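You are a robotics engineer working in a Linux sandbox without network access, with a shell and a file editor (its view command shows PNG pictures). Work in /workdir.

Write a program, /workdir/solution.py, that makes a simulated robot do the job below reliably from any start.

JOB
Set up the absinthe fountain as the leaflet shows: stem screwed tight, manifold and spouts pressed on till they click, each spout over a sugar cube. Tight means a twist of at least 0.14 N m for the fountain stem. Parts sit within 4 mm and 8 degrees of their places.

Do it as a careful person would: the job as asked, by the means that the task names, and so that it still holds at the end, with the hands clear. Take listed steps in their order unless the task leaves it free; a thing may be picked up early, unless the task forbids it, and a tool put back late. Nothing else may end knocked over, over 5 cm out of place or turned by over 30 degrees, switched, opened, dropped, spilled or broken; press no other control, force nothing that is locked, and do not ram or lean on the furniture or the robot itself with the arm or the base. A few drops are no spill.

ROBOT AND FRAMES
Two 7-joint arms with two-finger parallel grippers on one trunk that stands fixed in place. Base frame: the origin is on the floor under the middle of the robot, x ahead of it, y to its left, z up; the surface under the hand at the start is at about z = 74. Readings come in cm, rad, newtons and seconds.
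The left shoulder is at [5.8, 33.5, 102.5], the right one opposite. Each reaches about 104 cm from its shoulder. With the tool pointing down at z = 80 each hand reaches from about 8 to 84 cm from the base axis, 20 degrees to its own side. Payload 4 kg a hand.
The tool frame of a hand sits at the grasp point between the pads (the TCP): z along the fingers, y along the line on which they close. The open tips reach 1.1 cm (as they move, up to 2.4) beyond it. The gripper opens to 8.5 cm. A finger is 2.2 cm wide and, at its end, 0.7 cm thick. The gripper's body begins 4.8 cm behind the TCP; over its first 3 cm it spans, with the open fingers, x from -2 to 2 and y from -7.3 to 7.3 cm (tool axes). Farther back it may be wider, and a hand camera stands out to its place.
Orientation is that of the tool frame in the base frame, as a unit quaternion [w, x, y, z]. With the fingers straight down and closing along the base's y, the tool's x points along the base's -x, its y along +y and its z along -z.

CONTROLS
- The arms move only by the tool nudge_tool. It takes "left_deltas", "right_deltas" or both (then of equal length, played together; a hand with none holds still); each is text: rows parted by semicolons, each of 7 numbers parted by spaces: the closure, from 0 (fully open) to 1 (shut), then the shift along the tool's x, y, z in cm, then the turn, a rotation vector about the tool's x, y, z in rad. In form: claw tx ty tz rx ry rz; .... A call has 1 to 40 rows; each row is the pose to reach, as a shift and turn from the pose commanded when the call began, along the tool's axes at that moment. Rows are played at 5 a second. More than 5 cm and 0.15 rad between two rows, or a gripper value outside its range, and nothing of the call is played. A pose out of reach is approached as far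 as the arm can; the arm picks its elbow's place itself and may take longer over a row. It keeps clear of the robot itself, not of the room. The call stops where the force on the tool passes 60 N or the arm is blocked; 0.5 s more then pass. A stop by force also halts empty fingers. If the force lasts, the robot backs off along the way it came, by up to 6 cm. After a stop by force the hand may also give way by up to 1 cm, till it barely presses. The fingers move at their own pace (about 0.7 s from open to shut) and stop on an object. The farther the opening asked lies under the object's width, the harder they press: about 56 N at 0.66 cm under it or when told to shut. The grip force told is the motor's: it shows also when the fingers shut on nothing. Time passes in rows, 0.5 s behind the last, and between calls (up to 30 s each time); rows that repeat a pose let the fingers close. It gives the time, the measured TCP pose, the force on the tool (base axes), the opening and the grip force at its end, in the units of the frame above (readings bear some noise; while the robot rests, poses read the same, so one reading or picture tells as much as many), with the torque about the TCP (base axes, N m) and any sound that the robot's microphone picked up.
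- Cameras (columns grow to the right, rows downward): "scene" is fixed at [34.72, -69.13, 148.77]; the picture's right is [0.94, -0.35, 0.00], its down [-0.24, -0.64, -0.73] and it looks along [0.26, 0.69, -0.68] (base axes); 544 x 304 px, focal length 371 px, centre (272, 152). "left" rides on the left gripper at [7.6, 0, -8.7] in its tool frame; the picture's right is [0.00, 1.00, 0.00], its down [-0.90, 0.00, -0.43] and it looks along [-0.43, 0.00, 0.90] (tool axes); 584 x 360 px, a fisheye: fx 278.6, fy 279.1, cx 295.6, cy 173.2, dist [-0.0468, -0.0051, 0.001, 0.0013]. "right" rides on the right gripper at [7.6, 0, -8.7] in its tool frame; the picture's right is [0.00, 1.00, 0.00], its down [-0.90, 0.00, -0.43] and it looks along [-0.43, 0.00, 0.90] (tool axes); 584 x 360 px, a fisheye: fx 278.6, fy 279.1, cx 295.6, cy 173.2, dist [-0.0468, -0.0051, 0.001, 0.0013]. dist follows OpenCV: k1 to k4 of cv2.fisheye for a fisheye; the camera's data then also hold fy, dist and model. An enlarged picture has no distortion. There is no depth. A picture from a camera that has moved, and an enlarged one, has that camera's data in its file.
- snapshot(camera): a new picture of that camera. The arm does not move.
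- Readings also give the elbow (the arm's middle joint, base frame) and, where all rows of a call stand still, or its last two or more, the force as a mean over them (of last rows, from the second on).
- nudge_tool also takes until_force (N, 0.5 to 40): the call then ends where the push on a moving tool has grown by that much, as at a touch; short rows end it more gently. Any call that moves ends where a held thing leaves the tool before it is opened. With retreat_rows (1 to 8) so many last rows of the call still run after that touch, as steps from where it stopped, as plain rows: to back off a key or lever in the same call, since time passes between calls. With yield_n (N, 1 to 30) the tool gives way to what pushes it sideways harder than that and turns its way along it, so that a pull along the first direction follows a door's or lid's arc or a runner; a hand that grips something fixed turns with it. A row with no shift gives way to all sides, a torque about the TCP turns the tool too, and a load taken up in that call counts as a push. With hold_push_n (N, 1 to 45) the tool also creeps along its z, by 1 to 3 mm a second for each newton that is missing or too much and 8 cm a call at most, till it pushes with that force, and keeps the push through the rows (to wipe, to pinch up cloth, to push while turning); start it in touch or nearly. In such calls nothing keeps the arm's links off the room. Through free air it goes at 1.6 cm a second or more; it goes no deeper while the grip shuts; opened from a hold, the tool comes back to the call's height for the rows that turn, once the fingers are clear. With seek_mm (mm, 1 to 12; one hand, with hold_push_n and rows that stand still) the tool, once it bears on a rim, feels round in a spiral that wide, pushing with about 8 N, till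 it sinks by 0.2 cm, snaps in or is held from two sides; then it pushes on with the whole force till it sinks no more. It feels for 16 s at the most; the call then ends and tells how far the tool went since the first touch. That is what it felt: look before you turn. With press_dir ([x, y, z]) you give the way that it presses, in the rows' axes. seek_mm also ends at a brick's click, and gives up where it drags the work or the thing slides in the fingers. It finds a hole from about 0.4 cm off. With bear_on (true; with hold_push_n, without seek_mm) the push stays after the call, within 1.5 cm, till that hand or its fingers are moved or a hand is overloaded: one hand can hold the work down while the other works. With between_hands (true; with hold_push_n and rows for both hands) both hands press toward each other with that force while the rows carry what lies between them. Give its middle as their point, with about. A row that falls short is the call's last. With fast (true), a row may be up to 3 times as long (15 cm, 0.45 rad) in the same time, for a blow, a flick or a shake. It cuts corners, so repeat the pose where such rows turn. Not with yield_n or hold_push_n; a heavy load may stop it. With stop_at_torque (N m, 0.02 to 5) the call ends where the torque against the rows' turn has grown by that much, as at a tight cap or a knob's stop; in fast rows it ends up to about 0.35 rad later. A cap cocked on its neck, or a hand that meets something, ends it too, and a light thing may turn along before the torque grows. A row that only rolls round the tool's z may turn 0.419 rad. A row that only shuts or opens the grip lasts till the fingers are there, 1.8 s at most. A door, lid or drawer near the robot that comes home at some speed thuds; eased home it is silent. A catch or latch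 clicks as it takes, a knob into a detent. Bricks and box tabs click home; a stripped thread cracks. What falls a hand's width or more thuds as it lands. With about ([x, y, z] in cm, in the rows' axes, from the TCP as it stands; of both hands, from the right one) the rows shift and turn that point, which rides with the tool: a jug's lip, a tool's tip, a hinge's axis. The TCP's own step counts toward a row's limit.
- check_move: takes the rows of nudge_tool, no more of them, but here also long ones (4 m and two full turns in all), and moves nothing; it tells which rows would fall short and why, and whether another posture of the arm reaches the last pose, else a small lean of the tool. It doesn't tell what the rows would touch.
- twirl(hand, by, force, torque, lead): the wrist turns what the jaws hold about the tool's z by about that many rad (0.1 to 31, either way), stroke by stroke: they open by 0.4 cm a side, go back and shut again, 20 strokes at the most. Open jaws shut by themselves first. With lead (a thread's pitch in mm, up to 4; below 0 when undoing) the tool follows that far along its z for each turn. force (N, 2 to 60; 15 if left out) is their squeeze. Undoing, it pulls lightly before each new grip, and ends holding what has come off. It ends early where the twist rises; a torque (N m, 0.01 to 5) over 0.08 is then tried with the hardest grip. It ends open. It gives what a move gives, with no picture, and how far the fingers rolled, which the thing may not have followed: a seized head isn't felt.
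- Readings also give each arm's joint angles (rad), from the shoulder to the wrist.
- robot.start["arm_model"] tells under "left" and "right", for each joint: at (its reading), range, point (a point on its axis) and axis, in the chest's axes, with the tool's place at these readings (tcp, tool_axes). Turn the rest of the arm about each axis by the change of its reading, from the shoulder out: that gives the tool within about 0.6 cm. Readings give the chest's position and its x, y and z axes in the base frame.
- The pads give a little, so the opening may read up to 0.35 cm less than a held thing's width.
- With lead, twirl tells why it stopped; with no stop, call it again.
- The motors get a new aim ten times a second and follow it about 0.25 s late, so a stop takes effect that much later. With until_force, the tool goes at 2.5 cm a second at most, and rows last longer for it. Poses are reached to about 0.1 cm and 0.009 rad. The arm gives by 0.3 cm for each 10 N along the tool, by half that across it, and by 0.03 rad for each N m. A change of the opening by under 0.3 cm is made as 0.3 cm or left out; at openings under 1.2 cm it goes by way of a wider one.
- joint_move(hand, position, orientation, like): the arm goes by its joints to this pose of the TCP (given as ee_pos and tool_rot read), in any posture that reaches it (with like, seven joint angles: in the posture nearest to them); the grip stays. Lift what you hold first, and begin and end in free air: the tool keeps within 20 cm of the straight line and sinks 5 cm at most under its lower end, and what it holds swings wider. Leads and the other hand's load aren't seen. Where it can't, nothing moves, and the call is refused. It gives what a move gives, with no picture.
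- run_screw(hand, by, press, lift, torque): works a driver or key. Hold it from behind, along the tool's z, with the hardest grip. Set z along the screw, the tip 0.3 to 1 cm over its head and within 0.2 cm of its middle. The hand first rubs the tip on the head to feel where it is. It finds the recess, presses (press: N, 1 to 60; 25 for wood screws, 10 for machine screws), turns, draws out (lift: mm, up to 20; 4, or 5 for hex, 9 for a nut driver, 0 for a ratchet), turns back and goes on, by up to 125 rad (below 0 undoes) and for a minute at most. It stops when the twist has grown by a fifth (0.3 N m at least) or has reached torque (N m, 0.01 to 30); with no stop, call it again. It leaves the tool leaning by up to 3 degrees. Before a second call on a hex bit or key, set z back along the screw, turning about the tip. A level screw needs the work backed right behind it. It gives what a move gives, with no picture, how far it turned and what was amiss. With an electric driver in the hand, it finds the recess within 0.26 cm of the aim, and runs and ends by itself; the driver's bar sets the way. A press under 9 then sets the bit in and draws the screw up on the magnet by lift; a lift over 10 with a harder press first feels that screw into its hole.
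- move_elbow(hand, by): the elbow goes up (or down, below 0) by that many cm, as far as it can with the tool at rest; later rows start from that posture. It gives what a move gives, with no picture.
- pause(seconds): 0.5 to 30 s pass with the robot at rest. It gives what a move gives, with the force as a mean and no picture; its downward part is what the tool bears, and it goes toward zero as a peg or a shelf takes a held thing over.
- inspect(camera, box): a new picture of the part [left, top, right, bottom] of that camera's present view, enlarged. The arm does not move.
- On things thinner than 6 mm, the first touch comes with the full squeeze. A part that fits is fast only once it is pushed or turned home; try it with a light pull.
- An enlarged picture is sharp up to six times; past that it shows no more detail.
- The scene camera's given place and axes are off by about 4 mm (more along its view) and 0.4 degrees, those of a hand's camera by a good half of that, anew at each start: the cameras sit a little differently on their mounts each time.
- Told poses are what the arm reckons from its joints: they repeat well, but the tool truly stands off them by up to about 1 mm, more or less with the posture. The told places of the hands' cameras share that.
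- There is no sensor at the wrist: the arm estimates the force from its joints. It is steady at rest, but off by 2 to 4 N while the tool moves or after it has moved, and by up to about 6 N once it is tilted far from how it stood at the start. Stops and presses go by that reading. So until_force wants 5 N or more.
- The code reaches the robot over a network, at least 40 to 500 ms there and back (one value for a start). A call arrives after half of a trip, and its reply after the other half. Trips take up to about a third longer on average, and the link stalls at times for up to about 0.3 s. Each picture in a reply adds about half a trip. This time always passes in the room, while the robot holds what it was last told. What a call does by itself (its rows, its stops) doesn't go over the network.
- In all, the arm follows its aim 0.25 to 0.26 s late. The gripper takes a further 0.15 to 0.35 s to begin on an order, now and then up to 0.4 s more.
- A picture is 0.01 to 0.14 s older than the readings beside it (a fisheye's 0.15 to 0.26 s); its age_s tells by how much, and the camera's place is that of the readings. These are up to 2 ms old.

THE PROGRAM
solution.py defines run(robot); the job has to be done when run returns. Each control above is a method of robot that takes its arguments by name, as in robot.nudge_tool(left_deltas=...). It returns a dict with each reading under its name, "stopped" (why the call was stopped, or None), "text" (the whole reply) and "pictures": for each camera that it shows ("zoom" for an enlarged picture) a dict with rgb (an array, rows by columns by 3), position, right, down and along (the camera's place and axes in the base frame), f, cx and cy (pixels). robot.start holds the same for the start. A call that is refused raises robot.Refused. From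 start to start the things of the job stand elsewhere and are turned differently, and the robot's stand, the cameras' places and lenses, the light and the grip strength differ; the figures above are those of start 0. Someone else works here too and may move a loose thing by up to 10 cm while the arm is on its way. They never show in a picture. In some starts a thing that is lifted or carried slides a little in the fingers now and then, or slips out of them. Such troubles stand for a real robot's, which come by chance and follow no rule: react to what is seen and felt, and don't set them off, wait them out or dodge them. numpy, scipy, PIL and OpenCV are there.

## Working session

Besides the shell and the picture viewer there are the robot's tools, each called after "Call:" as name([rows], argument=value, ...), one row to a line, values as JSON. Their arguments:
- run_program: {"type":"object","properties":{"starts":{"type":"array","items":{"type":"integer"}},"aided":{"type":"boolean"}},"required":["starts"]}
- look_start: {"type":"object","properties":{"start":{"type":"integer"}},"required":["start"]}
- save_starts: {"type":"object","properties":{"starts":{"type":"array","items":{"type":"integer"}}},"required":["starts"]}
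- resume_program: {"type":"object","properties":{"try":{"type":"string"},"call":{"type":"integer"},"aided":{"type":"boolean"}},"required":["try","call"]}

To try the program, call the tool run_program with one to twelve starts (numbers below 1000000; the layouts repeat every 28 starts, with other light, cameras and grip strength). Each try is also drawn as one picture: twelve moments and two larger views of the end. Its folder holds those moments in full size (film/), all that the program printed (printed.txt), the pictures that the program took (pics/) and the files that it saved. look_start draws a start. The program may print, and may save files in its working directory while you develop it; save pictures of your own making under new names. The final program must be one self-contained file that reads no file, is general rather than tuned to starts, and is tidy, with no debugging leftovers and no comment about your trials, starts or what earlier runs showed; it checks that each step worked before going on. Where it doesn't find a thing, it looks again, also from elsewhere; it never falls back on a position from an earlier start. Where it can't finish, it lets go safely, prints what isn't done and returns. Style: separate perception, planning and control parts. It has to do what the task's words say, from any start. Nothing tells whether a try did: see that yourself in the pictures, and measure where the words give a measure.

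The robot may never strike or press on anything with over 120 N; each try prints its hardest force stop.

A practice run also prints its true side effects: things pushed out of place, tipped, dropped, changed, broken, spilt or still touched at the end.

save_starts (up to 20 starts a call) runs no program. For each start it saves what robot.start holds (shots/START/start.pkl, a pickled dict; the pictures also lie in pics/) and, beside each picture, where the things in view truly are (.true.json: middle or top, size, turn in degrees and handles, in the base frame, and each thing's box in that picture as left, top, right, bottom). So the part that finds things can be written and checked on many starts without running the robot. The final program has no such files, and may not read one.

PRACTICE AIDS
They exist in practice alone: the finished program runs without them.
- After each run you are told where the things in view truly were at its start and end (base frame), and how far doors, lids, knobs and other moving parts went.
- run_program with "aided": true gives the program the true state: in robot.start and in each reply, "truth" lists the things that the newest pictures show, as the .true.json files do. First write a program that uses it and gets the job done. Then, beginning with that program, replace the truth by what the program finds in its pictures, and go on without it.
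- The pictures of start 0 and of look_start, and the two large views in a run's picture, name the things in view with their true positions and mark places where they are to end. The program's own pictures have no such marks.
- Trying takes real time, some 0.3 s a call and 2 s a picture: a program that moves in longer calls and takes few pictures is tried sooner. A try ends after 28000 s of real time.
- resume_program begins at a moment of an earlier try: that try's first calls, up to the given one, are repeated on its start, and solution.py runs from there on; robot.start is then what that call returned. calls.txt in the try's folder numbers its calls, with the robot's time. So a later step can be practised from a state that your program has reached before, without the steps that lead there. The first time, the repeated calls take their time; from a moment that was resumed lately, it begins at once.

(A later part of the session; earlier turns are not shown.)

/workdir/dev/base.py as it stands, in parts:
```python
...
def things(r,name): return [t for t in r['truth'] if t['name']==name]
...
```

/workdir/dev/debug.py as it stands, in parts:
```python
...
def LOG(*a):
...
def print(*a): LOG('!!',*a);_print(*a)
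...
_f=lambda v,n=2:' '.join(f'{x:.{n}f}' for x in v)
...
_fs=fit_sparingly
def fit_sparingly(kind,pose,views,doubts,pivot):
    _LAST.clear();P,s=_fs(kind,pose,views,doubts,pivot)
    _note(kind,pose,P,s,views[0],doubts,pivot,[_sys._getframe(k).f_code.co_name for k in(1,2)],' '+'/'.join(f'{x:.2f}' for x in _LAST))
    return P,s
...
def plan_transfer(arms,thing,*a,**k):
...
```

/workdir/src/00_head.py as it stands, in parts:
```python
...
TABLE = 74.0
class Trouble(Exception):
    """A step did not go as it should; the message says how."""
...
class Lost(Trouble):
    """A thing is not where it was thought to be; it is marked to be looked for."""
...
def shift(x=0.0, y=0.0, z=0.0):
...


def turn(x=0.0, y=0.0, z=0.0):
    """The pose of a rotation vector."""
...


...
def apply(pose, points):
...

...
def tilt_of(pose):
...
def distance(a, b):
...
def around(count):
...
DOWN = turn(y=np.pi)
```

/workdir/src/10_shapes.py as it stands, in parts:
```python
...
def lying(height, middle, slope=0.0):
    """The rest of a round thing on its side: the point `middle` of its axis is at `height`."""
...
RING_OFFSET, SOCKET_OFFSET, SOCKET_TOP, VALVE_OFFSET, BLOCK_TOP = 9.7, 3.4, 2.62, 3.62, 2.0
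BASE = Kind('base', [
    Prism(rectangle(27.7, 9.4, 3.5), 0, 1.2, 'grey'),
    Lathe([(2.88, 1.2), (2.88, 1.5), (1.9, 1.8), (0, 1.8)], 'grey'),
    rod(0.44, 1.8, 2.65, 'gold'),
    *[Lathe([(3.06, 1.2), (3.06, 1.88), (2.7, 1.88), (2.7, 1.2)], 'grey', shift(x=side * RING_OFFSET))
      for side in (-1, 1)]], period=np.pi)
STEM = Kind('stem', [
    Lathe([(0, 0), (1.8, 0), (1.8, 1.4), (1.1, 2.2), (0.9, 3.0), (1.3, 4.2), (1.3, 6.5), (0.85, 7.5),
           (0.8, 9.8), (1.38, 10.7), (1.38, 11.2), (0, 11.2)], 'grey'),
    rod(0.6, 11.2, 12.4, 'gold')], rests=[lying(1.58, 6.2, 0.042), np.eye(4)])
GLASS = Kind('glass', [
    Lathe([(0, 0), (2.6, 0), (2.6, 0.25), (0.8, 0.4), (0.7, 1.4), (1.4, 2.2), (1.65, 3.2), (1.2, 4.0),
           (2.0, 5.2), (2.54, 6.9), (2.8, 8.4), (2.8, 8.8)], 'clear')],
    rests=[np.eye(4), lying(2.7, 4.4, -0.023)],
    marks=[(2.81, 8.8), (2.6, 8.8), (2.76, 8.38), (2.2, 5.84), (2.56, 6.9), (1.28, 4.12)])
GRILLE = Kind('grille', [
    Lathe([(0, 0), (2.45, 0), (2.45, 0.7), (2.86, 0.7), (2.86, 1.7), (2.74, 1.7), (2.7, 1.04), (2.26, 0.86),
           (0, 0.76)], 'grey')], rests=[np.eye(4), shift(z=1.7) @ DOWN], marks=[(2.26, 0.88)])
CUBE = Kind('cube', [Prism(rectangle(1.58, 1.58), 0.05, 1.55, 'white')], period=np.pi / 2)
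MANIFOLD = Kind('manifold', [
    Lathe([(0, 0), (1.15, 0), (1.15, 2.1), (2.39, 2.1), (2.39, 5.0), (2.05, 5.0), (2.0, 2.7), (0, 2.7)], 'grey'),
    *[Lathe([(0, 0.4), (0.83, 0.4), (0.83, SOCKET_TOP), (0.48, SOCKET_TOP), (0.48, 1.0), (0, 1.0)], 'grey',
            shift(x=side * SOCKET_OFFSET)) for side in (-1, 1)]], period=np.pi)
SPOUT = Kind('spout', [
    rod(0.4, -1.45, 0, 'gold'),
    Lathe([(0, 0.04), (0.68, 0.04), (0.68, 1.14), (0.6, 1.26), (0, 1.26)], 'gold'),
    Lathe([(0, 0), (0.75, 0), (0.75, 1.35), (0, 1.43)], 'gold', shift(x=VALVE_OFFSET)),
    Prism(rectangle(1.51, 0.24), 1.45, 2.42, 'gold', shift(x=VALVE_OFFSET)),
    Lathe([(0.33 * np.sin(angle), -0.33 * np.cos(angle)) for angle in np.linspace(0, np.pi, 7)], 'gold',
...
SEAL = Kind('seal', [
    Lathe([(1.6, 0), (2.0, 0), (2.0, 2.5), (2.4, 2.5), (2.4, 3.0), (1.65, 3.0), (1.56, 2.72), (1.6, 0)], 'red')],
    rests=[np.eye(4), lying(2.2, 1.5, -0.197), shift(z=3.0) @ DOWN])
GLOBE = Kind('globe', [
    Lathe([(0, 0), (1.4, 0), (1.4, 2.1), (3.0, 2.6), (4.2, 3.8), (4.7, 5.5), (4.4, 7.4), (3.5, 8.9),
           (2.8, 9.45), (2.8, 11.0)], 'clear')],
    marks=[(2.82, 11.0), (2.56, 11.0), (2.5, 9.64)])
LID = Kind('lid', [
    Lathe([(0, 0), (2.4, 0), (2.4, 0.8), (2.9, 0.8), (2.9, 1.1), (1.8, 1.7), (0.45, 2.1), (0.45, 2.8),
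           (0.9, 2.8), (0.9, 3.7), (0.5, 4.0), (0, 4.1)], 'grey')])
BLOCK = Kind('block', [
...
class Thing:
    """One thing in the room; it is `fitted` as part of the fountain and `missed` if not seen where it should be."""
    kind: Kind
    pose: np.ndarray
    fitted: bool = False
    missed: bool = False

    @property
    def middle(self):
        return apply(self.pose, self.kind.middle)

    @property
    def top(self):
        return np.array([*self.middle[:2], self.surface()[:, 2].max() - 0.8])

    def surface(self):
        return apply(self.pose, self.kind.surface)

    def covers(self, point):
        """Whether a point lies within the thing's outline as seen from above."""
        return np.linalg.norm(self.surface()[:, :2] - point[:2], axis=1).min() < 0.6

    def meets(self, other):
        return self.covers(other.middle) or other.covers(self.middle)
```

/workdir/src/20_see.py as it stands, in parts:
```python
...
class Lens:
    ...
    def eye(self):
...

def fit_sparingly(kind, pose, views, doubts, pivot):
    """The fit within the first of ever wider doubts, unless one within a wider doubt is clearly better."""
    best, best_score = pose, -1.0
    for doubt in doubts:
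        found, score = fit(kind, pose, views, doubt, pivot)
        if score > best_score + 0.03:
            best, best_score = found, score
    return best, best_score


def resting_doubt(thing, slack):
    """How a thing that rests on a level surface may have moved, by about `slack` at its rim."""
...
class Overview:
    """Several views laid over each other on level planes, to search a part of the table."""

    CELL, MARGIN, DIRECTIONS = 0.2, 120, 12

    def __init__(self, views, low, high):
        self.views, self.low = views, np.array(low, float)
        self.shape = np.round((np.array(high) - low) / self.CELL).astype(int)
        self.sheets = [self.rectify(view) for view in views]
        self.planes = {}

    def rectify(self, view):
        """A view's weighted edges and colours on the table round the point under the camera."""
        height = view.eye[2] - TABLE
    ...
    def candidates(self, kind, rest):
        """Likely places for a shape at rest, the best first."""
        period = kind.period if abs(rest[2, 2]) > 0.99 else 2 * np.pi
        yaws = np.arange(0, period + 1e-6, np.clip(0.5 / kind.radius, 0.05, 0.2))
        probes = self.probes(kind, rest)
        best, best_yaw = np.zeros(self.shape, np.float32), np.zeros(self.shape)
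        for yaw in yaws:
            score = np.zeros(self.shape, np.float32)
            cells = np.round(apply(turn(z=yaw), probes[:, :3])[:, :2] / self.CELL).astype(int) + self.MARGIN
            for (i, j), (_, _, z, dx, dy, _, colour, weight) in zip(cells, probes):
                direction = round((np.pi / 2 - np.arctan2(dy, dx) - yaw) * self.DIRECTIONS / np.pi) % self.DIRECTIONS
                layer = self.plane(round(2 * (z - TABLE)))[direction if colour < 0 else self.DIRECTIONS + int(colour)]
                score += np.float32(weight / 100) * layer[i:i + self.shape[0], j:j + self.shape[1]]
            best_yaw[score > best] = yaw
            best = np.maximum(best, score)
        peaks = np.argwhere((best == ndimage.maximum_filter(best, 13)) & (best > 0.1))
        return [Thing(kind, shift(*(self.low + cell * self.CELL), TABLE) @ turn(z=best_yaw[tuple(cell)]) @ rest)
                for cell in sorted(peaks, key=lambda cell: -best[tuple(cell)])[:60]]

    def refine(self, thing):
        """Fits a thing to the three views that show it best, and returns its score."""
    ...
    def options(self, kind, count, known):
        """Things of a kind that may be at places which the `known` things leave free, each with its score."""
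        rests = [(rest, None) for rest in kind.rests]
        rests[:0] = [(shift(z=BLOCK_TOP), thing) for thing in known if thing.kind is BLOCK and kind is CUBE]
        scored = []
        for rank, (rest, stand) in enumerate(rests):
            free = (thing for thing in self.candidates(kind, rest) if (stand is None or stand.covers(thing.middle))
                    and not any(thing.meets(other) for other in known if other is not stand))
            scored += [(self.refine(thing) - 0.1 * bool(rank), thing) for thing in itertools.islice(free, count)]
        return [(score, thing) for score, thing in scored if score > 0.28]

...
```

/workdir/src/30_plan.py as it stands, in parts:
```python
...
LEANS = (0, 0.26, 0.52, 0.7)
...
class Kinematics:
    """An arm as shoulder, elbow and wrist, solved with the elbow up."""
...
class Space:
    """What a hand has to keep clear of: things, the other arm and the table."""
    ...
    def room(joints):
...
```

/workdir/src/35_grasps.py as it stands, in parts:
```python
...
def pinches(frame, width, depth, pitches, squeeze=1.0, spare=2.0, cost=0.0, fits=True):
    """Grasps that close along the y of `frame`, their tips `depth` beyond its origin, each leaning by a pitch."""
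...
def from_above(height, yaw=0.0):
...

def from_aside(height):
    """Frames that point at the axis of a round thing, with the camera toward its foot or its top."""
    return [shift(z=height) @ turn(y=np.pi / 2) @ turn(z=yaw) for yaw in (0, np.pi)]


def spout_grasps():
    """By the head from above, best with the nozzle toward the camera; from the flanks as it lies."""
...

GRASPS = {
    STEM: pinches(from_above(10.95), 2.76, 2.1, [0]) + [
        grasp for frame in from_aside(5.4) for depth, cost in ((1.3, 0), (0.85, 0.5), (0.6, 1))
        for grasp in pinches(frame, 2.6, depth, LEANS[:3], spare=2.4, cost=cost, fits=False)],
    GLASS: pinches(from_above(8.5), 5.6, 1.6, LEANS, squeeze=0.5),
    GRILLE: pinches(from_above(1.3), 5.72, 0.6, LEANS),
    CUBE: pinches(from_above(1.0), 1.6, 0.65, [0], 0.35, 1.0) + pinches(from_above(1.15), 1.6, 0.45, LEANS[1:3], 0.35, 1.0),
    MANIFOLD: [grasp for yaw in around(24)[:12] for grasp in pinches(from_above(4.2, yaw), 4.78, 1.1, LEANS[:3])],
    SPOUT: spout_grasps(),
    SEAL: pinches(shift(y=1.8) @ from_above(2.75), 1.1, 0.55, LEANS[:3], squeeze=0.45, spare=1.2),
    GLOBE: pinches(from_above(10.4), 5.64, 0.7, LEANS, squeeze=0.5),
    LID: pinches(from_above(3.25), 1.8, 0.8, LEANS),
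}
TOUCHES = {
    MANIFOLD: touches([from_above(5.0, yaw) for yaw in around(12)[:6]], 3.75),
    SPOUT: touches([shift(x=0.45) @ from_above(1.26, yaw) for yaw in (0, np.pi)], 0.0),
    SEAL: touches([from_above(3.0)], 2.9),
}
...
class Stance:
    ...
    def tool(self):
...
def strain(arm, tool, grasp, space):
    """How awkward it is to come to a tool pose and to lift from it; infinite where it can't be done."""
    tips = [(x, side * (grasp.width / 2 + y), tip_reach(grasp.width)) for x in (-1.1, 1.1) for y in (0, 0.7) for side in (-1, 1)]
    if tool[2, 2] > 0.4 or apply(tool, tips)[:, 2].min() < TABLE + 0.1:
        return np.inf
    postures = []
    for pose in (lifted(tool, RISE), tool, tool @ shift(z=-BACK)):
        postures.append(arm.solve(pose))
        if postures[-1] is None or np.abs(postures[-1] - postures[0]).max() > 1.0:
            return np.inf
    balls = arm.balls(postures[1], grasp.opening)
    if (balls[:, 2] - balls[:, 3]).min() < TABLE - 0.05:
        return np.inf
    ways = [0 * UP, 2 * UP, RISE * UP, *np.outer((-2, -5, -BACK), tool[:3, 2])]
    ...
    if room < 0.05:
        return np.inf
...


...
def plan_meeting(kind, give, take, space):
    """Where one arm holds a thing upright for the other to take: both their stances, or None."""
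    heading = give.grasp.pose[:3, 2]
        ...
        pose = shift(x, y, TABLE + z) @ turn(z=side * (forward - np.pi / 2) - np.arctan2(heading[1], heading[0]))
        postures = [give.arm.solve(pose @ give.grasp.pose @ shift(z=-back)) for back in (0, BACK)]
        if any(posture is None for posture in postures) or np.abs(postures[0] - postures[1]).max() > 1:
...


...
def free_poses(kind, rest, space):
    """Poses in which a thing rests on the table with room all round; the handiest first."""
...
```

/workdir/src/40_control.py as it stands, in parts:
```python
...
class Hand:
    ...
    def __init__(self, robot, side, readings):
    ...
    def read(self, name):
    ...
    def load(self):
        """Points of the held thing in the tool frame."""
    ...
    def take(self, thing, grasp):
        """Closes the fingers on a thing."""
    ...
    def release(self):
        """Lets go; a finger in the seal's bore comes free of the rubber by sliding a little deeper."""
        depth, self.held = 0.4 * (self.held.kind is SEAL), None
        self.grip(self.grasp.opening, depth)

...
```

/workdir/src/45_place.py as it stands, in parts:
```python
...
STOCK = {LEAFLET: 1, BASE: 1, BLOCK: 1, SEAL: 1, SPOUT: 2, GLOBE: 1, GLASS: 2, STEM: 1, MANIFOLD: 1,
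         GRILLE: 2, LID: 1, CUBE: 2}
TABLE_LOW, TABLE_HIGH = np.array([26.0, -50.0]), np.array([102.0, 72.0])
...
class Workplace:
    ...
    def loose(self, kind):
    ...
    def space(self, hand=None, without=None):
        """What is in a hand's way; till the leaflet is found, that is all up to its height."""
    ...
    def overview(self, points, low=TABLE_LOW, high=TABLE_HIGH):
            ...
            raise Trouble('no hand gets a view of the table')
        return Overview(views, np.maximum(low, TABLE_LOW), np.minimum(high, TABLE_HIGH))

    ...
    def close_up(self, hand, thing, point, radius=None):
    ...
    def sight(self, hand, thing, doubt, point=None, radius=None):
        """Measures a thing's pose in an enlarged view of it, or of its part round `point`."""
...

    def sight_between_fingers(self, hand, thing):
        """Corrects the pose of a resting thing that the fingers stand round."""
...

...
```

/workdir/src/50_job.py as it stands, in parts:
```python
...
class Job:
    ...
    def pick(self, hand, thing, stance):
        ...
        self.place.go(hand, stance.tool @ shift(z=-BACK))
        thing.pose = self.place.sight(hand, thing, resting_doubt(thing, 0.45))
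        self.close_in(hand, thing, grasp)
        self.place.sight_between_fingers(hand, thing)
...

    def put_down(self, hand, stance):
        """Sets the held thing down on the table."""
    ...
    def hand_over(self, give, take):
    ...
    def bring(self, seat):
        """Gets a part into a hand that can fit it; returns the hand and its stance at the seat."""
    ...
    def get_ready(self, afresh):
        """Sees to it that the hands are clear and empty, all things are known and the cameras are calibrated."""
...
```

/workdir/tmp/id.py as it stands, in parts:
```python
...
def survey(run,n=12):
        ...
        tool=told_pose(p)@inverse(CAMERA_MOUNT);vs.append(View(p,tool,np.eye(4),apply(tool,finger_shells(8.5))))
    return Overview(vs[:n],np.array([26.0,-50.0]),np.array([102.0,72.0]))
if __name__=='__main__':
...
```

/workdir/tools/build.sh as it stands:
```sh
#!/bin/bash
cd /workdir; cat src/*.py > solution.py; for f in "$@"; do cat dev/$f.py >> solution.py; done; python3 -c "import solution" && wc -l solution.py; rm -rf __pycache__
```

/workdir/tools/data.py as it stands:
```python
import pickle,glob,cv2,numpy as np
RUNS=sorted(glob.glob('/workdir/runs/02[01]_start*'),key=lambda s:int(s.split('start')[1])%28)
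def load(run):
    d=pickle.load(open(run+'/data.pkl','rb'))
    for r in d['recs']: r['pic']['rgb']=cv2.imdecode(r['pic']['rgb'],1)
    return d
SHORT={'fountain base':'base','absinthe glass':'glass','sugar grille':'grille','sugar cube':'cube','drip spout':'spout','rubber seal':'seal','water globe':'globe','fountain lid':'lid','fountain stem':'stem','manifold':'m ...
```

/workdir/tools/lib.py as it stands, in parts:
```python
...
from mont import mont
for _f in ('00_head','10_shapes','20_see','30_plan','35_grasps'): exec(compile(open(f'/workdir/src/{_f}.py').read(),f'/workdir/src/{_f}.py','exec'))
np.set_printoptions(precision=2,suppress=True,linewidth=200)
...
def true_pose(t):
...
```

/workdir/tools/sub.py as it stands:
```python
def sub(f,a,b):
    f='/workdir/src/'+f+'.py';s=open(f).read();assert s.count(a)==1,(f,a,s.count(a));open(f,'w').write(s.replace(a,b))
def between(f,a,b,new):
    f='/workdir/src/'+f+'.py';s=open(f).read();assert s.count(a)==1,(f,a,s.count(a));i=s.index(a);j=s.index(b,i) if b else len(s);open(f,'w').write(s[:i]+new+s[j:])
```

View /workdir/tmp/m.png

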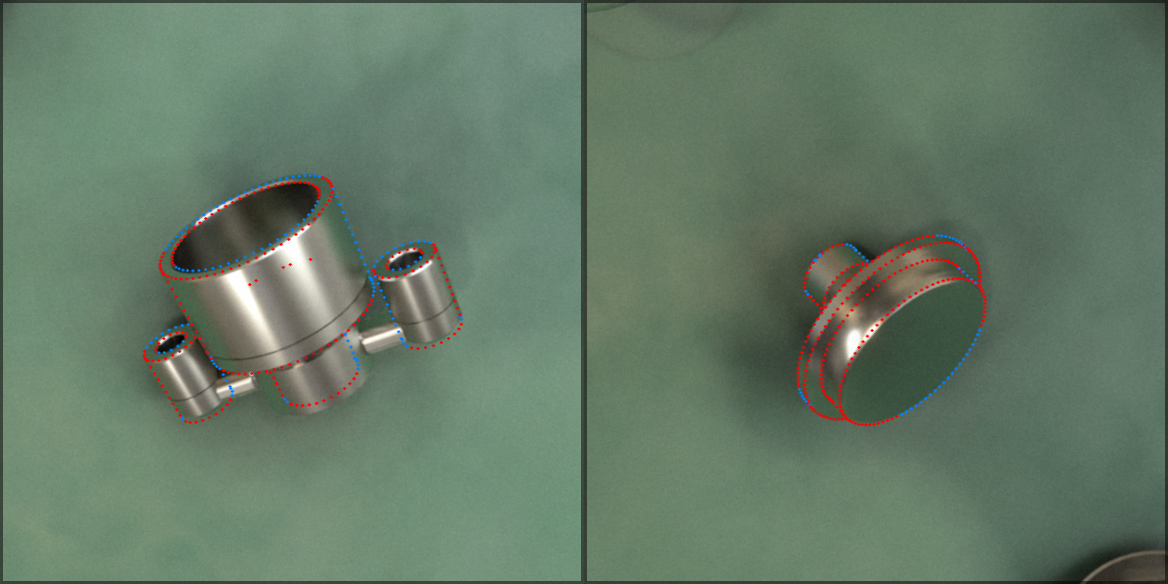

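```bash
cd /workdir && cat > /tmp/ed.py <<'EOF'
exec(open('/workdir/tools/sub.py').read())
sub('10_shapes',"(0, 0), (1.15, 0), (1.15, 2.1), (2.39, 2.1)","(0, 0), (1.35, 0), (1.35, 2.1), (2.39, 2.1)")
sub('10_shapes',"""            shift(x=side * SOCKET_OFFSET)) for side in (-1, 1)]], period=np.pi)
""","""            shift(x=side * SOCKET_OFFSET)) for side in (-1, 1)]],
    rests=[np.eye(4), shift(z=5.0) @ DOWN] + [
        lying(2.35, 2.5, slope) @ turn(z=np.pi / 2 + roll) for slope in (-0.35, 0) for roll in (-0.21, 0.21)],
    period=np.pi)
""")
sub('10_shapes',"(0.9, 2.8), (0.9, 3.7), (0.5, 4.0), (0, 4.1)], 'grey')])","(0.9, 2.8), (0.9, 3.7), (0.5, 4.0), (0, 4.1)], 'grey')], rests=[np.eye(4), lying(1.71, 2.05, 0.656)])")
sub('10_shapes','''    """One thing in the room; it is `fitted` as part of the fountain and `missed` if not seen where it should be."""
''','''    """One thing in the room.

    It is `fitted` as part of the fountain, `missed` if not seen where it should be,
    and `upset` if it may have fallen.
    """
''')
sub('10_shapes','''    missed: bool = False
''','''    missed: bool = False
    upset: bool = False
''')
sub('20_see','def fit_sparingly(kind, pose, views, doubts, pivot):','def fit_sparingly(kind, pose, views, doubts, pivot, margin=0.03):')
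sub('20_see','if score > best_score + 0.03:','if score > best_score + margin:')
sub('20_see','''    def __init__(self, views, low, high):
        self.views, self.low = views, np.array(low, float)
''','''    def __init__(self, views, low, high, upset):
        self.views, self.low, self.upset = views, np.array(low, float), upset
''')
sub('20_see','''to search a part of the table."""
''','''to search a part of the table.

    Unless things may have been `upset`, they are looked for in their usual rest alone.
    """
''')
sub('20_see','''@ turn(z=best_yaw[tuple(cell)]) @ rest)
''','''@ turn(z=best_yaw[tuple(cell)]) @ rest,
                      upset=self.upset)
''')
sub('20_see',"rests = [(rest, None) for rest in kind.rests]","rests = [(rest, None) for rest in kind.rests[:None if self.upset else 1]]")
sub('20_see',"self.refine(thing) - 0.1 * bool(rank)","self.refine(thing) - 0.05 * bool(rank)")
sub('45_place',"np.minimum(high, TABLE_HIGH))","np.minimum(high, TABLE_HIGH), bool(self.things))")
sub('45_place','''    def sight_between_fingers(''','''    def sight_loose(self, hand, thing):
        """Measures the pose of a thing on the table; after a fall it may lie aslant or the other way up."""
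        kind, flat = thing.kind, resting_doubt(thing, 0.45)
        if not thing.upset:
            return self.sight(hand, thing, flat)
        poses = [thing.pose]
        if kind.rests[-1][2, 2] < -0.99 and abs(thing.pose[2, 2]) > 0.99:
            poses.append(thing.pose @ shift(*kind.middle) @ turn(x=np.pi) @ shift(*-kind.middle))
        view, doubts = self.close_up(hand, thing, thing.middle), [flat, [0.35, 0.35, 0.2, 0.12, 0.12, flat[5]]]
        pose, score = max((fit_sparingly(kind, pose, [view], doubts, shift(*thing.middle), 0.07) for pose in poses),
                          key=lambda found: found[1])
        if score < kind.least_score:
            raise Lost(thing, f'the {kind.name} is not where it was')
        return pose

    def sight_between_fingers(''')
sub('10_shapes','''    rests=[np.eye(4), shift(z=5.0) @ DOWN] + [
        lying(2.35, 2.5, slope) @ turn(z=np.pi / 2 + roll) for slope in (-0.35, 0) for roll in (-0.21, 0.21)],
    period=np.pi)''','''    rests=[np.eye(4), *[lying(2.35, 2.5, slope) @ turn(z=np.pi / 2 + roll)
                        for slope in (-0.35, 0) for roll in (-0.21, 0.21)], shift(z=5.0) @ DOWN], period=np.pi)''')
sub('45_place',"if kind.rests[-1][2, 2] < -0.99 and abs(thing.pose[2, 2]) > 0.99:","if abs(thing.pose[2, 2]) > 0.99 and any(rest[2, 2] < -0.99 for rest in kind.rests):")
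sub('50_job','''        thing.pose = self.place.sight(hand, thing, resting_doubt(thing, 0.45))
''','''        thing.pose = self.place.sight_loose(hand, thing)
        if np.linalg.norm(thing.pose[2, :3] - stance.pose[2, :3]) > 0.15:
            raise Trouble(f'the {thing.kind.name} lies otherwise than it seemed')
''')
# grasps
sub('35_grasps','''def from_aside(height):
    """Frames that point at the axis of a round thing, with the camera toward its foot or its top."""
    return [shift(z=height) @ turn(y=np.pi / 2) @ turn(z=yaw) for yaw in (0, np.pi)]
''','''def from_aside(height, width, depth, pitches=LEANS[:3], yaws=(0,), **options):
    """Grasps across a thing's axis, with the camera toward its foot or its top; they serve to turn it upright."""
    return [grasp for yaw, roll in itertools.product(yaws, (0, np.pi)) for grasp in pinches(
        shift(z=height) @ turn(z=yaw) @ turn(y=np.pi / 2) @ turn(z=roll), width, depth, pitches, fits=False, **options)]


def from_below(height, width, depth, **options):
    return pinches(shift(z=height), width, depth, LEANS[:3], fits=False, **options)
''')
between('35_grasps','GRASPS = {','TOUCHES = {','''GRASPS = {
    STEM: pinches(from_above(10.95), 2.76, 2.1, [0]) + [
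        grasp for depth, cost in ((1.3, 0), (0.85, 0.5), (0.6, 1))
        for grasp in from_aside(5.4, 2.6, depth, spare=2.4, cost=cost)],
    GLASS: pinches(from_above(8.5), 5.6, 1.6, LEANS, squeeze=0.5) + from_aside(3.2, 3.3, 1.0, squeeze=0.6, spare=3.0),
    GRILLE: pinches(from_above(1.3), 5.72, 0.6, LEANS) + from_below(1.0, 5.72, 0.4),
    CUBE: (pinches(from_above(1.0), 1.6, 0.65, [0], 0.35, 1.0)
           + pinches(from_above(1.15), 1.6, 0.45, LEANS[1:3], 0.35, 1.0)),
    MANIFOLD: ([grasp for yaw in around(24)[:12] for grasp in pinches(from_above(4.2, yaw), 4.78, 1.1, LEANS[:3])]
               + from_aside(4.2, 4.78, 1.0, (-0.26, 0, 0.26), [np.pi / 2]) + from_below(2.9, 4.78, 0.9)),
    SPOUT: spout_grasps(),
    SEAL: (pinches(shift(y=1.8) @ from_above(2.75), 1.1, 0.55, LEANS[:3], squeeze=0.45, spare=1.2)
           + from_aside(1.0, 3.4, 1.0, squeeze=0.2, spare=3.0) + from_below(1.0, 3.4, 0.8, squeeze=0.2, spare=2.6)),
    GLOBE: pinches(from_above(10.4), 5.64, 0.7, LEANS, squeeze=0.5),
    LID: pinches(from_above(3.25), 1.8, 0.8, LEANS) + from_aside(0.95, 5.8, 1.0, (-0.52, -0.26, 0.26, 0.52)),
}
''')
between('35_grasps','''    """Where one arm holds a thing upright''','''        postures = [give.arm''','''    """Where one arm holds a thing out for the other to take: both their stances, or None.

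    A thing held from its side is offered upright, one held from below with its top toward the other hand.
    """
    heading = give.grasp.pose[:3, 2]
    if give.arm is take.arm or heading[2] < -0.6:
        return None
    attitudes = [turn(z=-np.arctan2(heading[1], heading[0]))]
    if heading[2] > 0.6:
        attitudes = [turn(y=np.pi / 2) @ turn(z=spin) for spin in around(4)]
    side = np.sign(give.arm.shoulder[1])
    options = []
    for z, x, y, forward, attitude in itertools.product((16, 22, 28), (40, 48), (0, -10, 10, -20), (0.2, 0.7), attitudes):
        pose = shift(x, y, TABLE + z) @ turn(z=side * (forward - np.pi / 2)) @ attitude
''')
sub('40_control','depth, self.held = 0.4 * (self.held.kind is SEAL), None','depth, self.held = 0.4 * (self.held.kind is SEAL and self.grasp.fits), None')
s=open('/workdir/dev/debug.py').read()
s=s.replace("def fit_sparingly(kind,pose,views,doubts,pivot):","def fit_sparingly(kind,pose,views,doubts,pivot,*m):").replace("_fs(kind,pose,views,doubts,pivot)","_fs(kind,pose,views,doubts,pivot,*m)")
open('/workdir/dev/debug.py','w').write(s)
EOF
python3 /tmp/ed.py; sed -i 's/np.array(\[102.0,72.0\]))/np.array([102.0,72.0]),False)/' tmp/id.py; cat tmp/pl.py | head -40
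```

```text
exec(open('tools/lib.py').read())
st=pickle.load(open('shots/1/start.pkl','rb'))
arms=[Kinematics(st['arm_model'][s],st['chest position']) for s in('left','right')];nm={arms[0]:'L',arms[1]:'R'}
for idx in map(int,sys.argv[1].split(',')):
    d=load(RUNS[idx]);things=[Thing(*true_pose(t)) for t in d['things'] if t['name'] in SHORT]
    B=[t for t in things if t.kind is BASE][0].pose;print(RUNS[idx][-7:],B[:2,3],round(np.degrees(yaw_of(B))),end=': ')
    H=turn(z=np.pi)
    for k,g in((STEM,shift(z=1.8)),(GLASS,shift(9.7,0,1.2)),(GLASS,shift(-9.7,0,1.2)),(GRILLE,shift(9.7,0,9.3)),(GRILLE,shift(-9.7,0,9.3)),(CUBE,shift(9.7,0,10)),(CUBE,shift(-9.7,0,10)),(MANIFOLD,shift(z=12.85)),(SPOUT,shift(3.4,0,15.5)),(SPOUT,H@shift(3.4,0,15.5)),(SEAL,shift(z=15.4)),(GLOBE,shift(z=16.65)),(LID,shift(z=26.85))):
        th=[t for t in things if t.kind is k and not t.fitted][0];t0=time.time();o=''
        try:
            for _ in range(3):
                T=plan_transfer(arms,th,B@g,Space([t for t in things if t is not th]),Counter());th.pose=T.place.pose
                o+=f'{nm[T.pick.arm]}{T.pick.cost:.1f}'+(f'x{T.meeting[1].cost:.1f}' if T.meeting else '>')+f'{nm[T.place.arm]}{T.place.cost:.1f} '
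                if T.final: break
        except Trouble as e: o+='!!!'+str(e)
        th.pose=B@g;th.fitted=True;dt=time.time()-t0;print(k.name[:3],o+(f'[{dt:.0f}s]' if dt>3 else ''),end='|',flush=True)
    print()
```

```bash
cd /workdir && cat > tmp/pt.py <<'EOF'
exec(open('tools/lib.py').read())
st=pickle.load(open('shots/1/start.pkl','rb'))
arms=[Kinematics(st['arm_model'][s],st['chest position']) for s in('left','right')];nm={arms[0]:'L',arms[1]:'R'}
for idx in map(int,sys.argv[1].split(',')):
    d=load(RUNS[idx]);things=[Thing(*true_pose(t)) for t in d['things'] if t['name'] in SHORT];rng=np.random.default_rng(idx)
    B=[t for t in things if t.kind is BASE][0].pose
    H=turn(z=np.pi)
    for k,g in((STEM,shift(z=1.8)),(GLASS,shift(9.7,0,1.2)),(GLASS,shift(-9.7,0,1.2)),(GRILLE,shift(9.7,0,9.3)),(GRILLE,shift(-9.7,0,9.3)),(MANIFOLD,shift(z=12.85)),(SEAL,shift(z=15.4)),(GLOBE,shift(z=16.65)),(LID,shift(z=26.85))):
        th=[t for t in things if t.kind is k and not t.fitted][0];xy=th.pose[:2,3].copy()
        for i,rest in list(enumerate(k.rests))[1:]:
            if k is STEM or k is MANIFOLD and i in(2,3): continue
            t0=time.time();o='';th.pose=shift(*xy,TABLE)@turn(z=rng.uniform(0,6.3))@rest
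            try:
                for _ in range(3):
                    T=plan_transfer(arms,th,B@g,Space([t for t in things if t is not th]),Counter());th.pose=T.place.pose
                    o+=f'{nm[T.pick.arm]}{T.pick.cost:.0f}@{180-np.degrees(tilt_of(T.pick.tool)):.0f}'+(f'x{T.meeting[1].cost:.0f}' if T.meeting else '>')+f'{nm[T.place.arm]}{T.place.cost:.0f} '
                    if T.final: break
            except Trouble as e: o+='!!!'+str(e)[:22]
            dt=time.time()-t0;print(k.name[:3]+str(i),o+(f'[{dt:.0f}s]' if dt>5 else ''),end='|',flush=True)
        th.pose=B@g;th.fitted=True
    print()
EOF
(timeout 500 python3 tmp/pt.py 0,1,2,3 > tmp/a.txt 2>&1 & timeout 500 python3 tmp/pt.py 4,5,6,7 > tmp/b.txt 2>&1; wait); cat tmp/a.txt; echo; cat tmp/b.txt
```

```text
gla1 L0@30x0R0 |gla1 L0@30x1R1 |gri1 !!!no hand gets at the gr|gri1 L0@0x1R2 |man1 R2@70>R0 |man4 L0@12x2R0 |man5 R0@0x2L0 |sea1 R2@50>R3 |sea2 R0@0x2L2 |lid1 R1@26x0L0 |
gla1 L0@1x0R0 |gla1 R0@30x0L0 |gri1 L0@0x0R1 |gri1 L0@0x0R1 |man1 R2@44>R2 |man4 L0@12x2R0 |man5 L0@0x1R0 |sea1 R0@79>R2 |sea2 R0@0x1L2 |lid1 R1@23x0L0 |
gla1 R0@30x0L0 |gla1 L0@30x0R0 |gri1 L1@0x1R1 |gri1 L0@0x0R1 |man1 L0@70>L0 |man4 R0@12x2L0 |man5 R0@0x2L0 |sea1 R0@11x2L2 |sea2 R0@0x1L2 |lid1 R1@52x1L0 |
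gla1 L0@30x0R0 |gla1 L0@15x0R0 |gri1 L0@0x0R1 |gri1 L0@0x0R1 |man1 R0@23x2L0 |man4 R1@19x4L2 |man5 R1@15x3L0 |sea1 R2@59>R3 |sea2 R0@0x3L2 |lid1 R1@23x0L0 |

gla1 R0@30x0L0 |gla1 L0@1x0R0 |gri1 L0@0x0R1 |gri1 L0@0x0R1 |man1 L1@56>L1 |man4 R0@12x2L0 |man5 L0@0x0R0 |sea1 L4@49>L3 |sea2 R0@0x1L2 |lid1 R1@23x0L0 |
gla1 L0@30>L0 R0@15x0L0 |gla1 L0@15x1R1 |gri1 R0@0x0L1 |gri1 L0@0x1R1 |man1 R0@23x3L2 |man4 R0@12x3L2 |man5 R0@0x1L1 |sea1 R0@19x2L3 |sea2 R0@0x2L3 |lid1 R1@26x1L1 |
gla1 L0@15x1R1 |gla1 L0@15x0R0 |gri1 L0@0x1R1 |gri1 L0@0x0R1 |man1 R1@37x1L0 |man4 R0@12x2L0 |man5 R0@0x2L0 |sea1 R0@79>R2 |sea2 R0@0x2L2 |lid1 R2@26x0L0 |
gla1 L1@33x0R0 |gla1 L0@30x2R2 |gri1 L0@0x0R1 |gri1 L0@0x2R2 |man1 R0@23x2L0 |man4 R0@12x2L0 |man5 R1@15x2L0 |sea1 R2@50>R3 |sea2 R0@0x2L2 |lid1 R1@54x1L0 |
```

```bash
cd /workdir && cat > /tmp/ed.py <<'EOF'
exec(open('/workdir/tools/sub.py').read())
sub('35_grasps','from_below(1.0, 5.72, 0.4)','from_below(0.9, 5.72, 0.3)')
sub('35_grasps','''    if tool[2, 2] > 0.4 or apply(tool, tips)[:, 2].min() < TABLE + 0.1:
''','''    if tool[2, 2] > (0.4 if tool[2, 3] > TABLE + 12 else -0.6) or apply(tool, tips)[:, 2].min() < TABLE + 0.1:
''')
EOF
python3 /tmp/ed.py; cat > dev/top.py <<'EOF'

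def _topple(self,thing,rest):
    kind=thing.kind;place=self.place;arms=list(self.by_arm);space=place.space(without=thing)
    for spot in free_poses(kind,rest,place.space())[::5]:
        try: T=plan_transfer(arms,Thing(kind,spot),thing.pose,space,Counter())
        except Trouble: continue
        if T.meeting: break
    hand=self.by_arm[T.place.arm];self.pick(hand,thing,T.place)
    hand=self.hand_over(T.meeting[1],T.meeting[0]);self.put_down(hand,T.pick);thing.missed=True
class _Spot:
    def __init__(s,kind,goal): s.kind,s.goal=kind,goal
def _test(self):
    self.get_ready(False);place=self.place
    cases=[(SEAL,1),(LID,1),(GLASS,1),(MANIFOLD,1)] if place.things[1].middle[0]>51 else [(GRILLE,1),(SEAL,2),(MANIFOLD,5),(MANIFOLD,3)]
    for kind,k in cases:
        try:
            thing=place.loose(kind)[0];others=place.loose(kind)[1:];goal=thing.pose.copy()
            LOG('== TOPPLE',kind.name,k);_topple(self,thing,kind.rests[k]);LOG('== TOPPLED',_f(thing.middle))
        except Trouble as e: print('topple',kind.name,k,e)
        for o in others: o.kind=copy.copy(o.kind)
        for n in range(4):
            try:
                STOCK[kind]-=len(others)
                try: self.get_ready(False)
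                finally: STOCK[kind]+=len(others)
                hand,st=self.bring(_Spot(kind,goal));thing=hand.held;self.put_down(hand,st)
                thing.upset=True;P=place.sight_loose(hand,thing);print(kind.name,k,'back, tilt',round(np.degrees(tilt_of(P))),'off',round(distance(P,goal),2));break
            except Trouble as e: print(kind.name,k,e)
        for o in others: o.kind=kind
        self.misgivings.clear()
Job.run=_test
EOF
tools/build.sh debug top
```

```text
1993 solution.py
```

Call:
run_program(starts=[57,62], aided=true)

```text
start 57: the program ran to its end; ended at 963 s after 404 calls; force stops 0; side effects: fount hub is still touched; fount seal is still touched; picture: runs/035_start57/film.png
truly, at the start (base frame, cm): fountain base middle [54.4, 7.0, 75.5], turned -76.0 degrees; absinthe glass middle [68.9, 43.5, 78.4], turned -64.0 degrees; sugar grille middle [55.7, 35.8, 74.8], turned 144.0 degrees; sugar cube middle [70.8, -9.7, 76.8], turned -106.0 degrees; absinthe glass middle [37.0, 18.7, 78.4], turned -70.0 degrees; sugar grille middle [45.5, 33.2, 74.8], turned 100.0 degrees; sugar cube middle [70.2, -13.4, 76.8], turned -92.0 degrees; drip spout middle [38.1, -36.7, 74.7], turned -89.0 degrees; drip spout middle [79.6, -25.5, 74.7], turned -63.0 degrees; rubber seal middle [40.0, -8.8, 75.5], turned 74.0 degrees; water globe middle [62.1, -43.1, 79.5], turned 165.0 degrees; fountain lid middle [56.0, -24.5, 76.0], turned 48.0 degrees; fountain stem middle [70.6, 16.4, 75.6], turned -92.0 degrees; manifold middle [45.5, -23.3, 76.5], turned -95.0 degrees; spout block middle [69.3, -11.4, 75.0], turned -99.0 degrees
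truly, at the end (base frame, cm): fountain base middle [54.4, 7.0, 75.5], turned -76.0 degrees; absinthe glass middle [68.9, 43.5, 78.4], turned -64.0 degrees; sugar grille middle [55.7, 35.8, 74.8], turned 144.0 degrees; sugar cube middle [70.8, -9.7, 76.8], turned -106.0 degrees; absinthe glass middle [37.0, 18.7, 78.4], turned -70.0 degrees; sugar grille middle [45.5, 33.2, 74.8], turned 100.0 degrees; sugar cube middle [70.2, -13.4, 76.8], turned -92.0 degrees; drip spout middle [38.1, -36.7, 74.7], turned -89.0 degrees; drip spout middle [79.6, -25.5, 74.7], turned -63.0 degrees; rubber seal middle [17.2, 28.7, 74.9], turned 54.0 degrees; water globe middle [62.1, -43.1, 79.5], turned 165.0 degrees; fountain lid middle [55.9, -24.1, 76.0], turned -81.0 degrees; fountain stem middle [70.6, 16.4, 75.6], turned -92.0 degrees; manifold middle [45.5, -23.3, 82.6], turned -95.0 degrees; spout block middle [69.3, -11.4, 75.0], turned -99.0 degrees
seal 1 the seal slipped out of the left hand
seal 1 the seal is not where it was
seal 1 the seal is not where it was
seal 1 the seal is not where it was
lid 1 back, tilt 0 off 0.09
topple glass 1 the glass does not show where it is held out
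glass 1 back, tilt 0 off 0.14
File "solution.py", line 1960, in run
    try: _run(robot)
         ~~~~^^^^^^^
  File "solution.py", line 1885, in run
    Job(robot).run()
    ~~~~~~~~~~~~~~^^
  File "solution.py", line 1980, in _test
    LOG('== TOPPLE',kind.name,k);_topple(self,thing,kind.rests[k]);LOG('== TOPPLED',_f(thing.middle))
                                 ~~~~~~~^^^^^^^^^^^^^^^^^^^^^^^^^^
  File "solution.py", line 1971, in _topple
    hand=self.hand_over(T.meeting[1],T.meeting[0]);self.put_down(hand,T.pick);thing.missed=True
                        ~~~~~~~~~^^^
TypeError: 'NoneType' object is not subscriptable

start 62: the program ran to its end; ended at 1037 s after 403 calls; force stops 0; side effects: none; picture: runs/035_start62/film.png
truly, at the start (base frame, cm): fountain base middle [48.9, 14.3, 75.5], turned 2.0 degrees; absinthe glass middle [65.4, 26.4, 78.4], turned -155.0 degrees; sugar grille middle [50.7, 44.5, 74.8], turned -39.0 degrees; sugar cube middle [74.2, -2.4, 76.8], turned -91.0 degrees; absinthe glass middle [50.8, 57.9, 78.4], turned 119.0 degrees; sugar grille middle [73.4, 45.2, 74.8], turned -26.0 degrees; sugar cube middle [74.6, -6.1, 76.8], turned -77.0 degrees; drip spout middle [76.1, 28.8, 74.7], turned -115.0 degrees; drip spout middle [72.5, 10.2, 74.7], turned -19.0 degrees; rubber seal middle [38.4, -12.1, 75.5], turned -142.0 degrees; water globe middle [60.7, -13.4, 79.5], turned -97.0 degrees; fountain lid middle [73.4, -34.1, 76.0], turned -109.0 degrees; fountain stem middle [57.1, 2.4, 75.6], turned -166.0 degrees; manifold middle [56.8, -26.2, 76.5], turned -98.0 degrees
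truly, at the end (base frame, cm): fountain base middle [48.9, 14.3, 75.5], turned 2.0 degrees; absinthe glass middle [65.4, 26.4, 78.4], turned -155.0 degrees; sugar grille middle [51.0, 44.5, 74.8], turned -38.0 degrees; sugar cube middle [74.2, -2.4, 76.8], turned -91.0 degrees; absinthe glass middle [50.8, 57.9, 78.4], turned 119.0 degrees; sugar grille middle [73.4, 45.2, 74.8], turned -26.0 degrees; sugar cube middle [74.6, -6.1, 76.8], turned -77.0 degrees; drip spout middle [76.1, 28.8, 74.7], turned -115.0 degrees; drip spout middle [72.5, 10.2, 74.7], turned -19.0 degrees; rubber seal middle [38.5, -12.0, 75.5], turned 176.0 degrees; water globe middle [60.7, -13.4, 79.5], turned -97.0 degrees; fountain lid middle [73.4, -34.1, 76.0], turned -109.0 degrees; fountain stem middle [57.1, 2.4, 75.6], turned -166.0 degrees; manifold middle [57.0, -25.9, 76.5], turned -98.0 degrees; spout block middle [73.2, -4.4, 75.0], turned -84.0 degrees
grille 1 the grille lies otherwise than it seemed
grille 1 the grille does not show where it is held out
grille 1 back, tilt 0 off 0.11
seal 2 the seal lies otherwise than it seemed
seal 2 the seal slipped out of the right hand
seal 2 back, tilt 3 off 0.29
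topple manifold 5 the manifold does not show where it is held out
manifold 5 back, tilt 0 off 0.1
manifold 3 back, tilt 0 off 0.09
```

```bash
cd /workdir && f(){ grep -v "^#[0-9]* [0-9.]* . joint" runs/$1/log.txt | sed -n "/== TOPPLE $2/,/back, tilt\|== TOPPLE [a-z]* [0-9]xx/p" | grep "^==\|^!!\|    \|TROUBLE" | sed 's/ c=.* tilt=\([0-9.]*\) yaw=[-0-9.]*/ t\1/; s/ yaw=.*//; s/moved //; s/sight_//g; s/   */ /g; s/0\././g' | cut -c1-135 | head -$3; }; f 035_start57 "seal 1" 24; echo; f 035_start62 "grille 1" 26
```

```text
== TOPPLE seal 1
== plan seal 4.0 4.0 76.2 R.1 w3.4 tilt 19 meet L.0 w1.1 tilt 0 final 4.0 -8.5 74.0
#70 loose/sight seal s=.89 (was .35) -.06 -.33 .00 .0deg t0 z=[74.0, 77.0]
#73 pick/between_fingers seal s=.82 (was .61) -.04 -.04 .00 .0deg t0 z=[74.0, 77.0]
#75 pick/between_fingers seal s=.82 (was .65) -.01 .04 .00 .0deg t0 z=[74.0, 77.0]
#78 hand_over/held seal s=.84 (was .54 .76/.84) -.06 -.03 -.09 .3deg t0 z=[9.1, 93.1]
#86 hand_over/offered seal s=.67 (was .36 .67/.68) .26 .24 .00 .0deg t1 z=[9.1, 93.1]
#93 hand_over/held seal s=.46 (was .31 .40/.46) .01 -.03 -.81 2.5deg t7 z=[88.8, 92.6]
#97 put_down/held seal s=.43 (was .37 .43/.45) .13 .04 .03 .0deg t78 z=[78.7, 85.8]
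== TOPPLED 4.00 4.00 76.19
== found 1 of 1 [('seal', '4.0 3.6 76.2', 79)]
== plan seal 4.0 3.6 76.2 L.1 w3.4 tilt 19 meet R.0 w1.1 tilt 0 final 4.0 -8.5 74.0
#117 loose/<genexpr> seal s=.79 (was .39 .71/.79) -.22 -.04 -.07 1.5deg t81 z=[73.1, 79.4]
#120 pick/between_fingers seal s=.86 (was .83) -.00 -.01 .00 .0deg t81 z=[73.1, 79.4]
#122 pick/between_fingers seal s=.59 (was .40) -.07 -.36 .00 .7deg t81 z=[72.9, 79.3]
#123 l nudge_tool TROUBLE the seal slipped out of the left hand
!! seal 1 the seal slipped out of the left hand
== found 0 of 1 []
== found 0 of 1 []
== found 1 of 1 [('seal', '39.3 63.7 76.2', 79)]
== plan seal 39.3 63.7 76.2 L1.6 w1.1 tilt 50 > L1.9 w1.1 tilt 30 final 4.0 -8.5 74.0
#181 loose/<genexpr> seal s=.04 (was .03 .04/.05) -.44 .46 .00 6.0deg t43 z=[71.5, 78.3]
!! seal 1 the seal is not where it was
== found 1 of 1 [('seal', '42.4 63.9 76.2', 79)]

== TOPPLE grille 1
== plan grille 4.0 .0 74.9 R.0 w5.72 tilt 0 meet L.0 w5.72 tilt 0 final 5.9 44.5 74.0
#70 loose/sight grille s=.71 (was .42) -.19 -.06 .00 .0deg t0 z=[74.0, 75.7]
#73 pick/between_fingers grille s=.73 (was .50) -.01 .06 .00 .0deg t0 z=[74.0, 75.7]
#75 pick/between_fingers grille s=.68 (was .58) -.00 -.05 .00 .0deg t1 z=[74.0, 75.8]
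#79 hand_over/held grille s=.56 (was .23 .51/.56) -.06 -.01 .00 .6deg t90 z=[85.9, 93.9]
#83 hand_over/offered grille s=.54 (was .23 .45/.54) .06 .11 -.11 1.3deg t90 z=[86.0, 93.9]
#89 hand_over/held grille s=.58 (was .29 .44/.58) -.01 .26 -.04 1.0deg t90 z=[85.9, 93.8]
#97 put_down/held grille s=.68 (was .56 .63/.68) -.01 .11 .05 1.5deg t179 z=[8.2, 82.0]
== TOPPLED 4.00 .00 74.85
== found 1 of 1 [('grille', '4.1 .1 74.8', 0)]
== plan grille 4.1 .1 74.8 L.0 w5.72 tilt 0 > L.0 w5.72 tilt 0 final 5.9 44.5 74.0
#117 loose/<genexpr> grille s=.55 (was .40 .46/.55) -.10 -.22 -.69 .9deg t180 z=[74.0, 75.7]
#117 loose/<genexpr> grille s=.69 (was .45 .69/.71) -.12 -.19 .00 .0deg t180 z=[74.0, 75.7]
!! grille 1 the grille lies otherwise than it seemed
== plan grille 39.9 -.1 74.8 R.0 w5.72 tilt 0 meet L.4 w5.72 tilt 0 final 5.9 44.5 74.0
#123 loose/<genexpr> grille s=.70 (was .46 .70/.71) .12 .18 .00 .0deg t180 z=[74.0, 75.7]
#123 loose/<genexpr> grille s=.57 (was .34 .43/.57) .15 .21 -.63 .5deg t180 z=[74.0, 75.7]
#126 pick/between_fingers grille s=.62 (was .58) -.03 -.04 .00 .0deg t180 z=[74.0, 75.7]
#128 pick/between_fingers grille s=.60 (was .59) -.00 .06 .00 .0deg t180 z=[74.0, 75.7]
#136 hand_over/held grille s=.52 (was .14 .48/.52) -.08 .26 -.11 .8deg t90 z=[85.9, 93.9]
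#140 hand_over/offered grille s=.40 (was .18 .34/.40) .03 -.18 .03 1.9deg t90 z=[86.0, 94.0]
!! grille 1 the grille does not show where it is held out
#149 put_down/held grille s=.71 (was .55 .62/.71) -.01 .09 .12 .3deg t179 z=[8.1, 82.0]
== plan grille 4.0 .0 74.9 R.4 w5.72 tilt 0 meet L.8 w5.72 tilt 15 final 5.9 44.5 74.0
#156 loose/<genexpr> grille s=.71 (was .49 .71/.71) .03 .08 .00 .0deg t18.0
```

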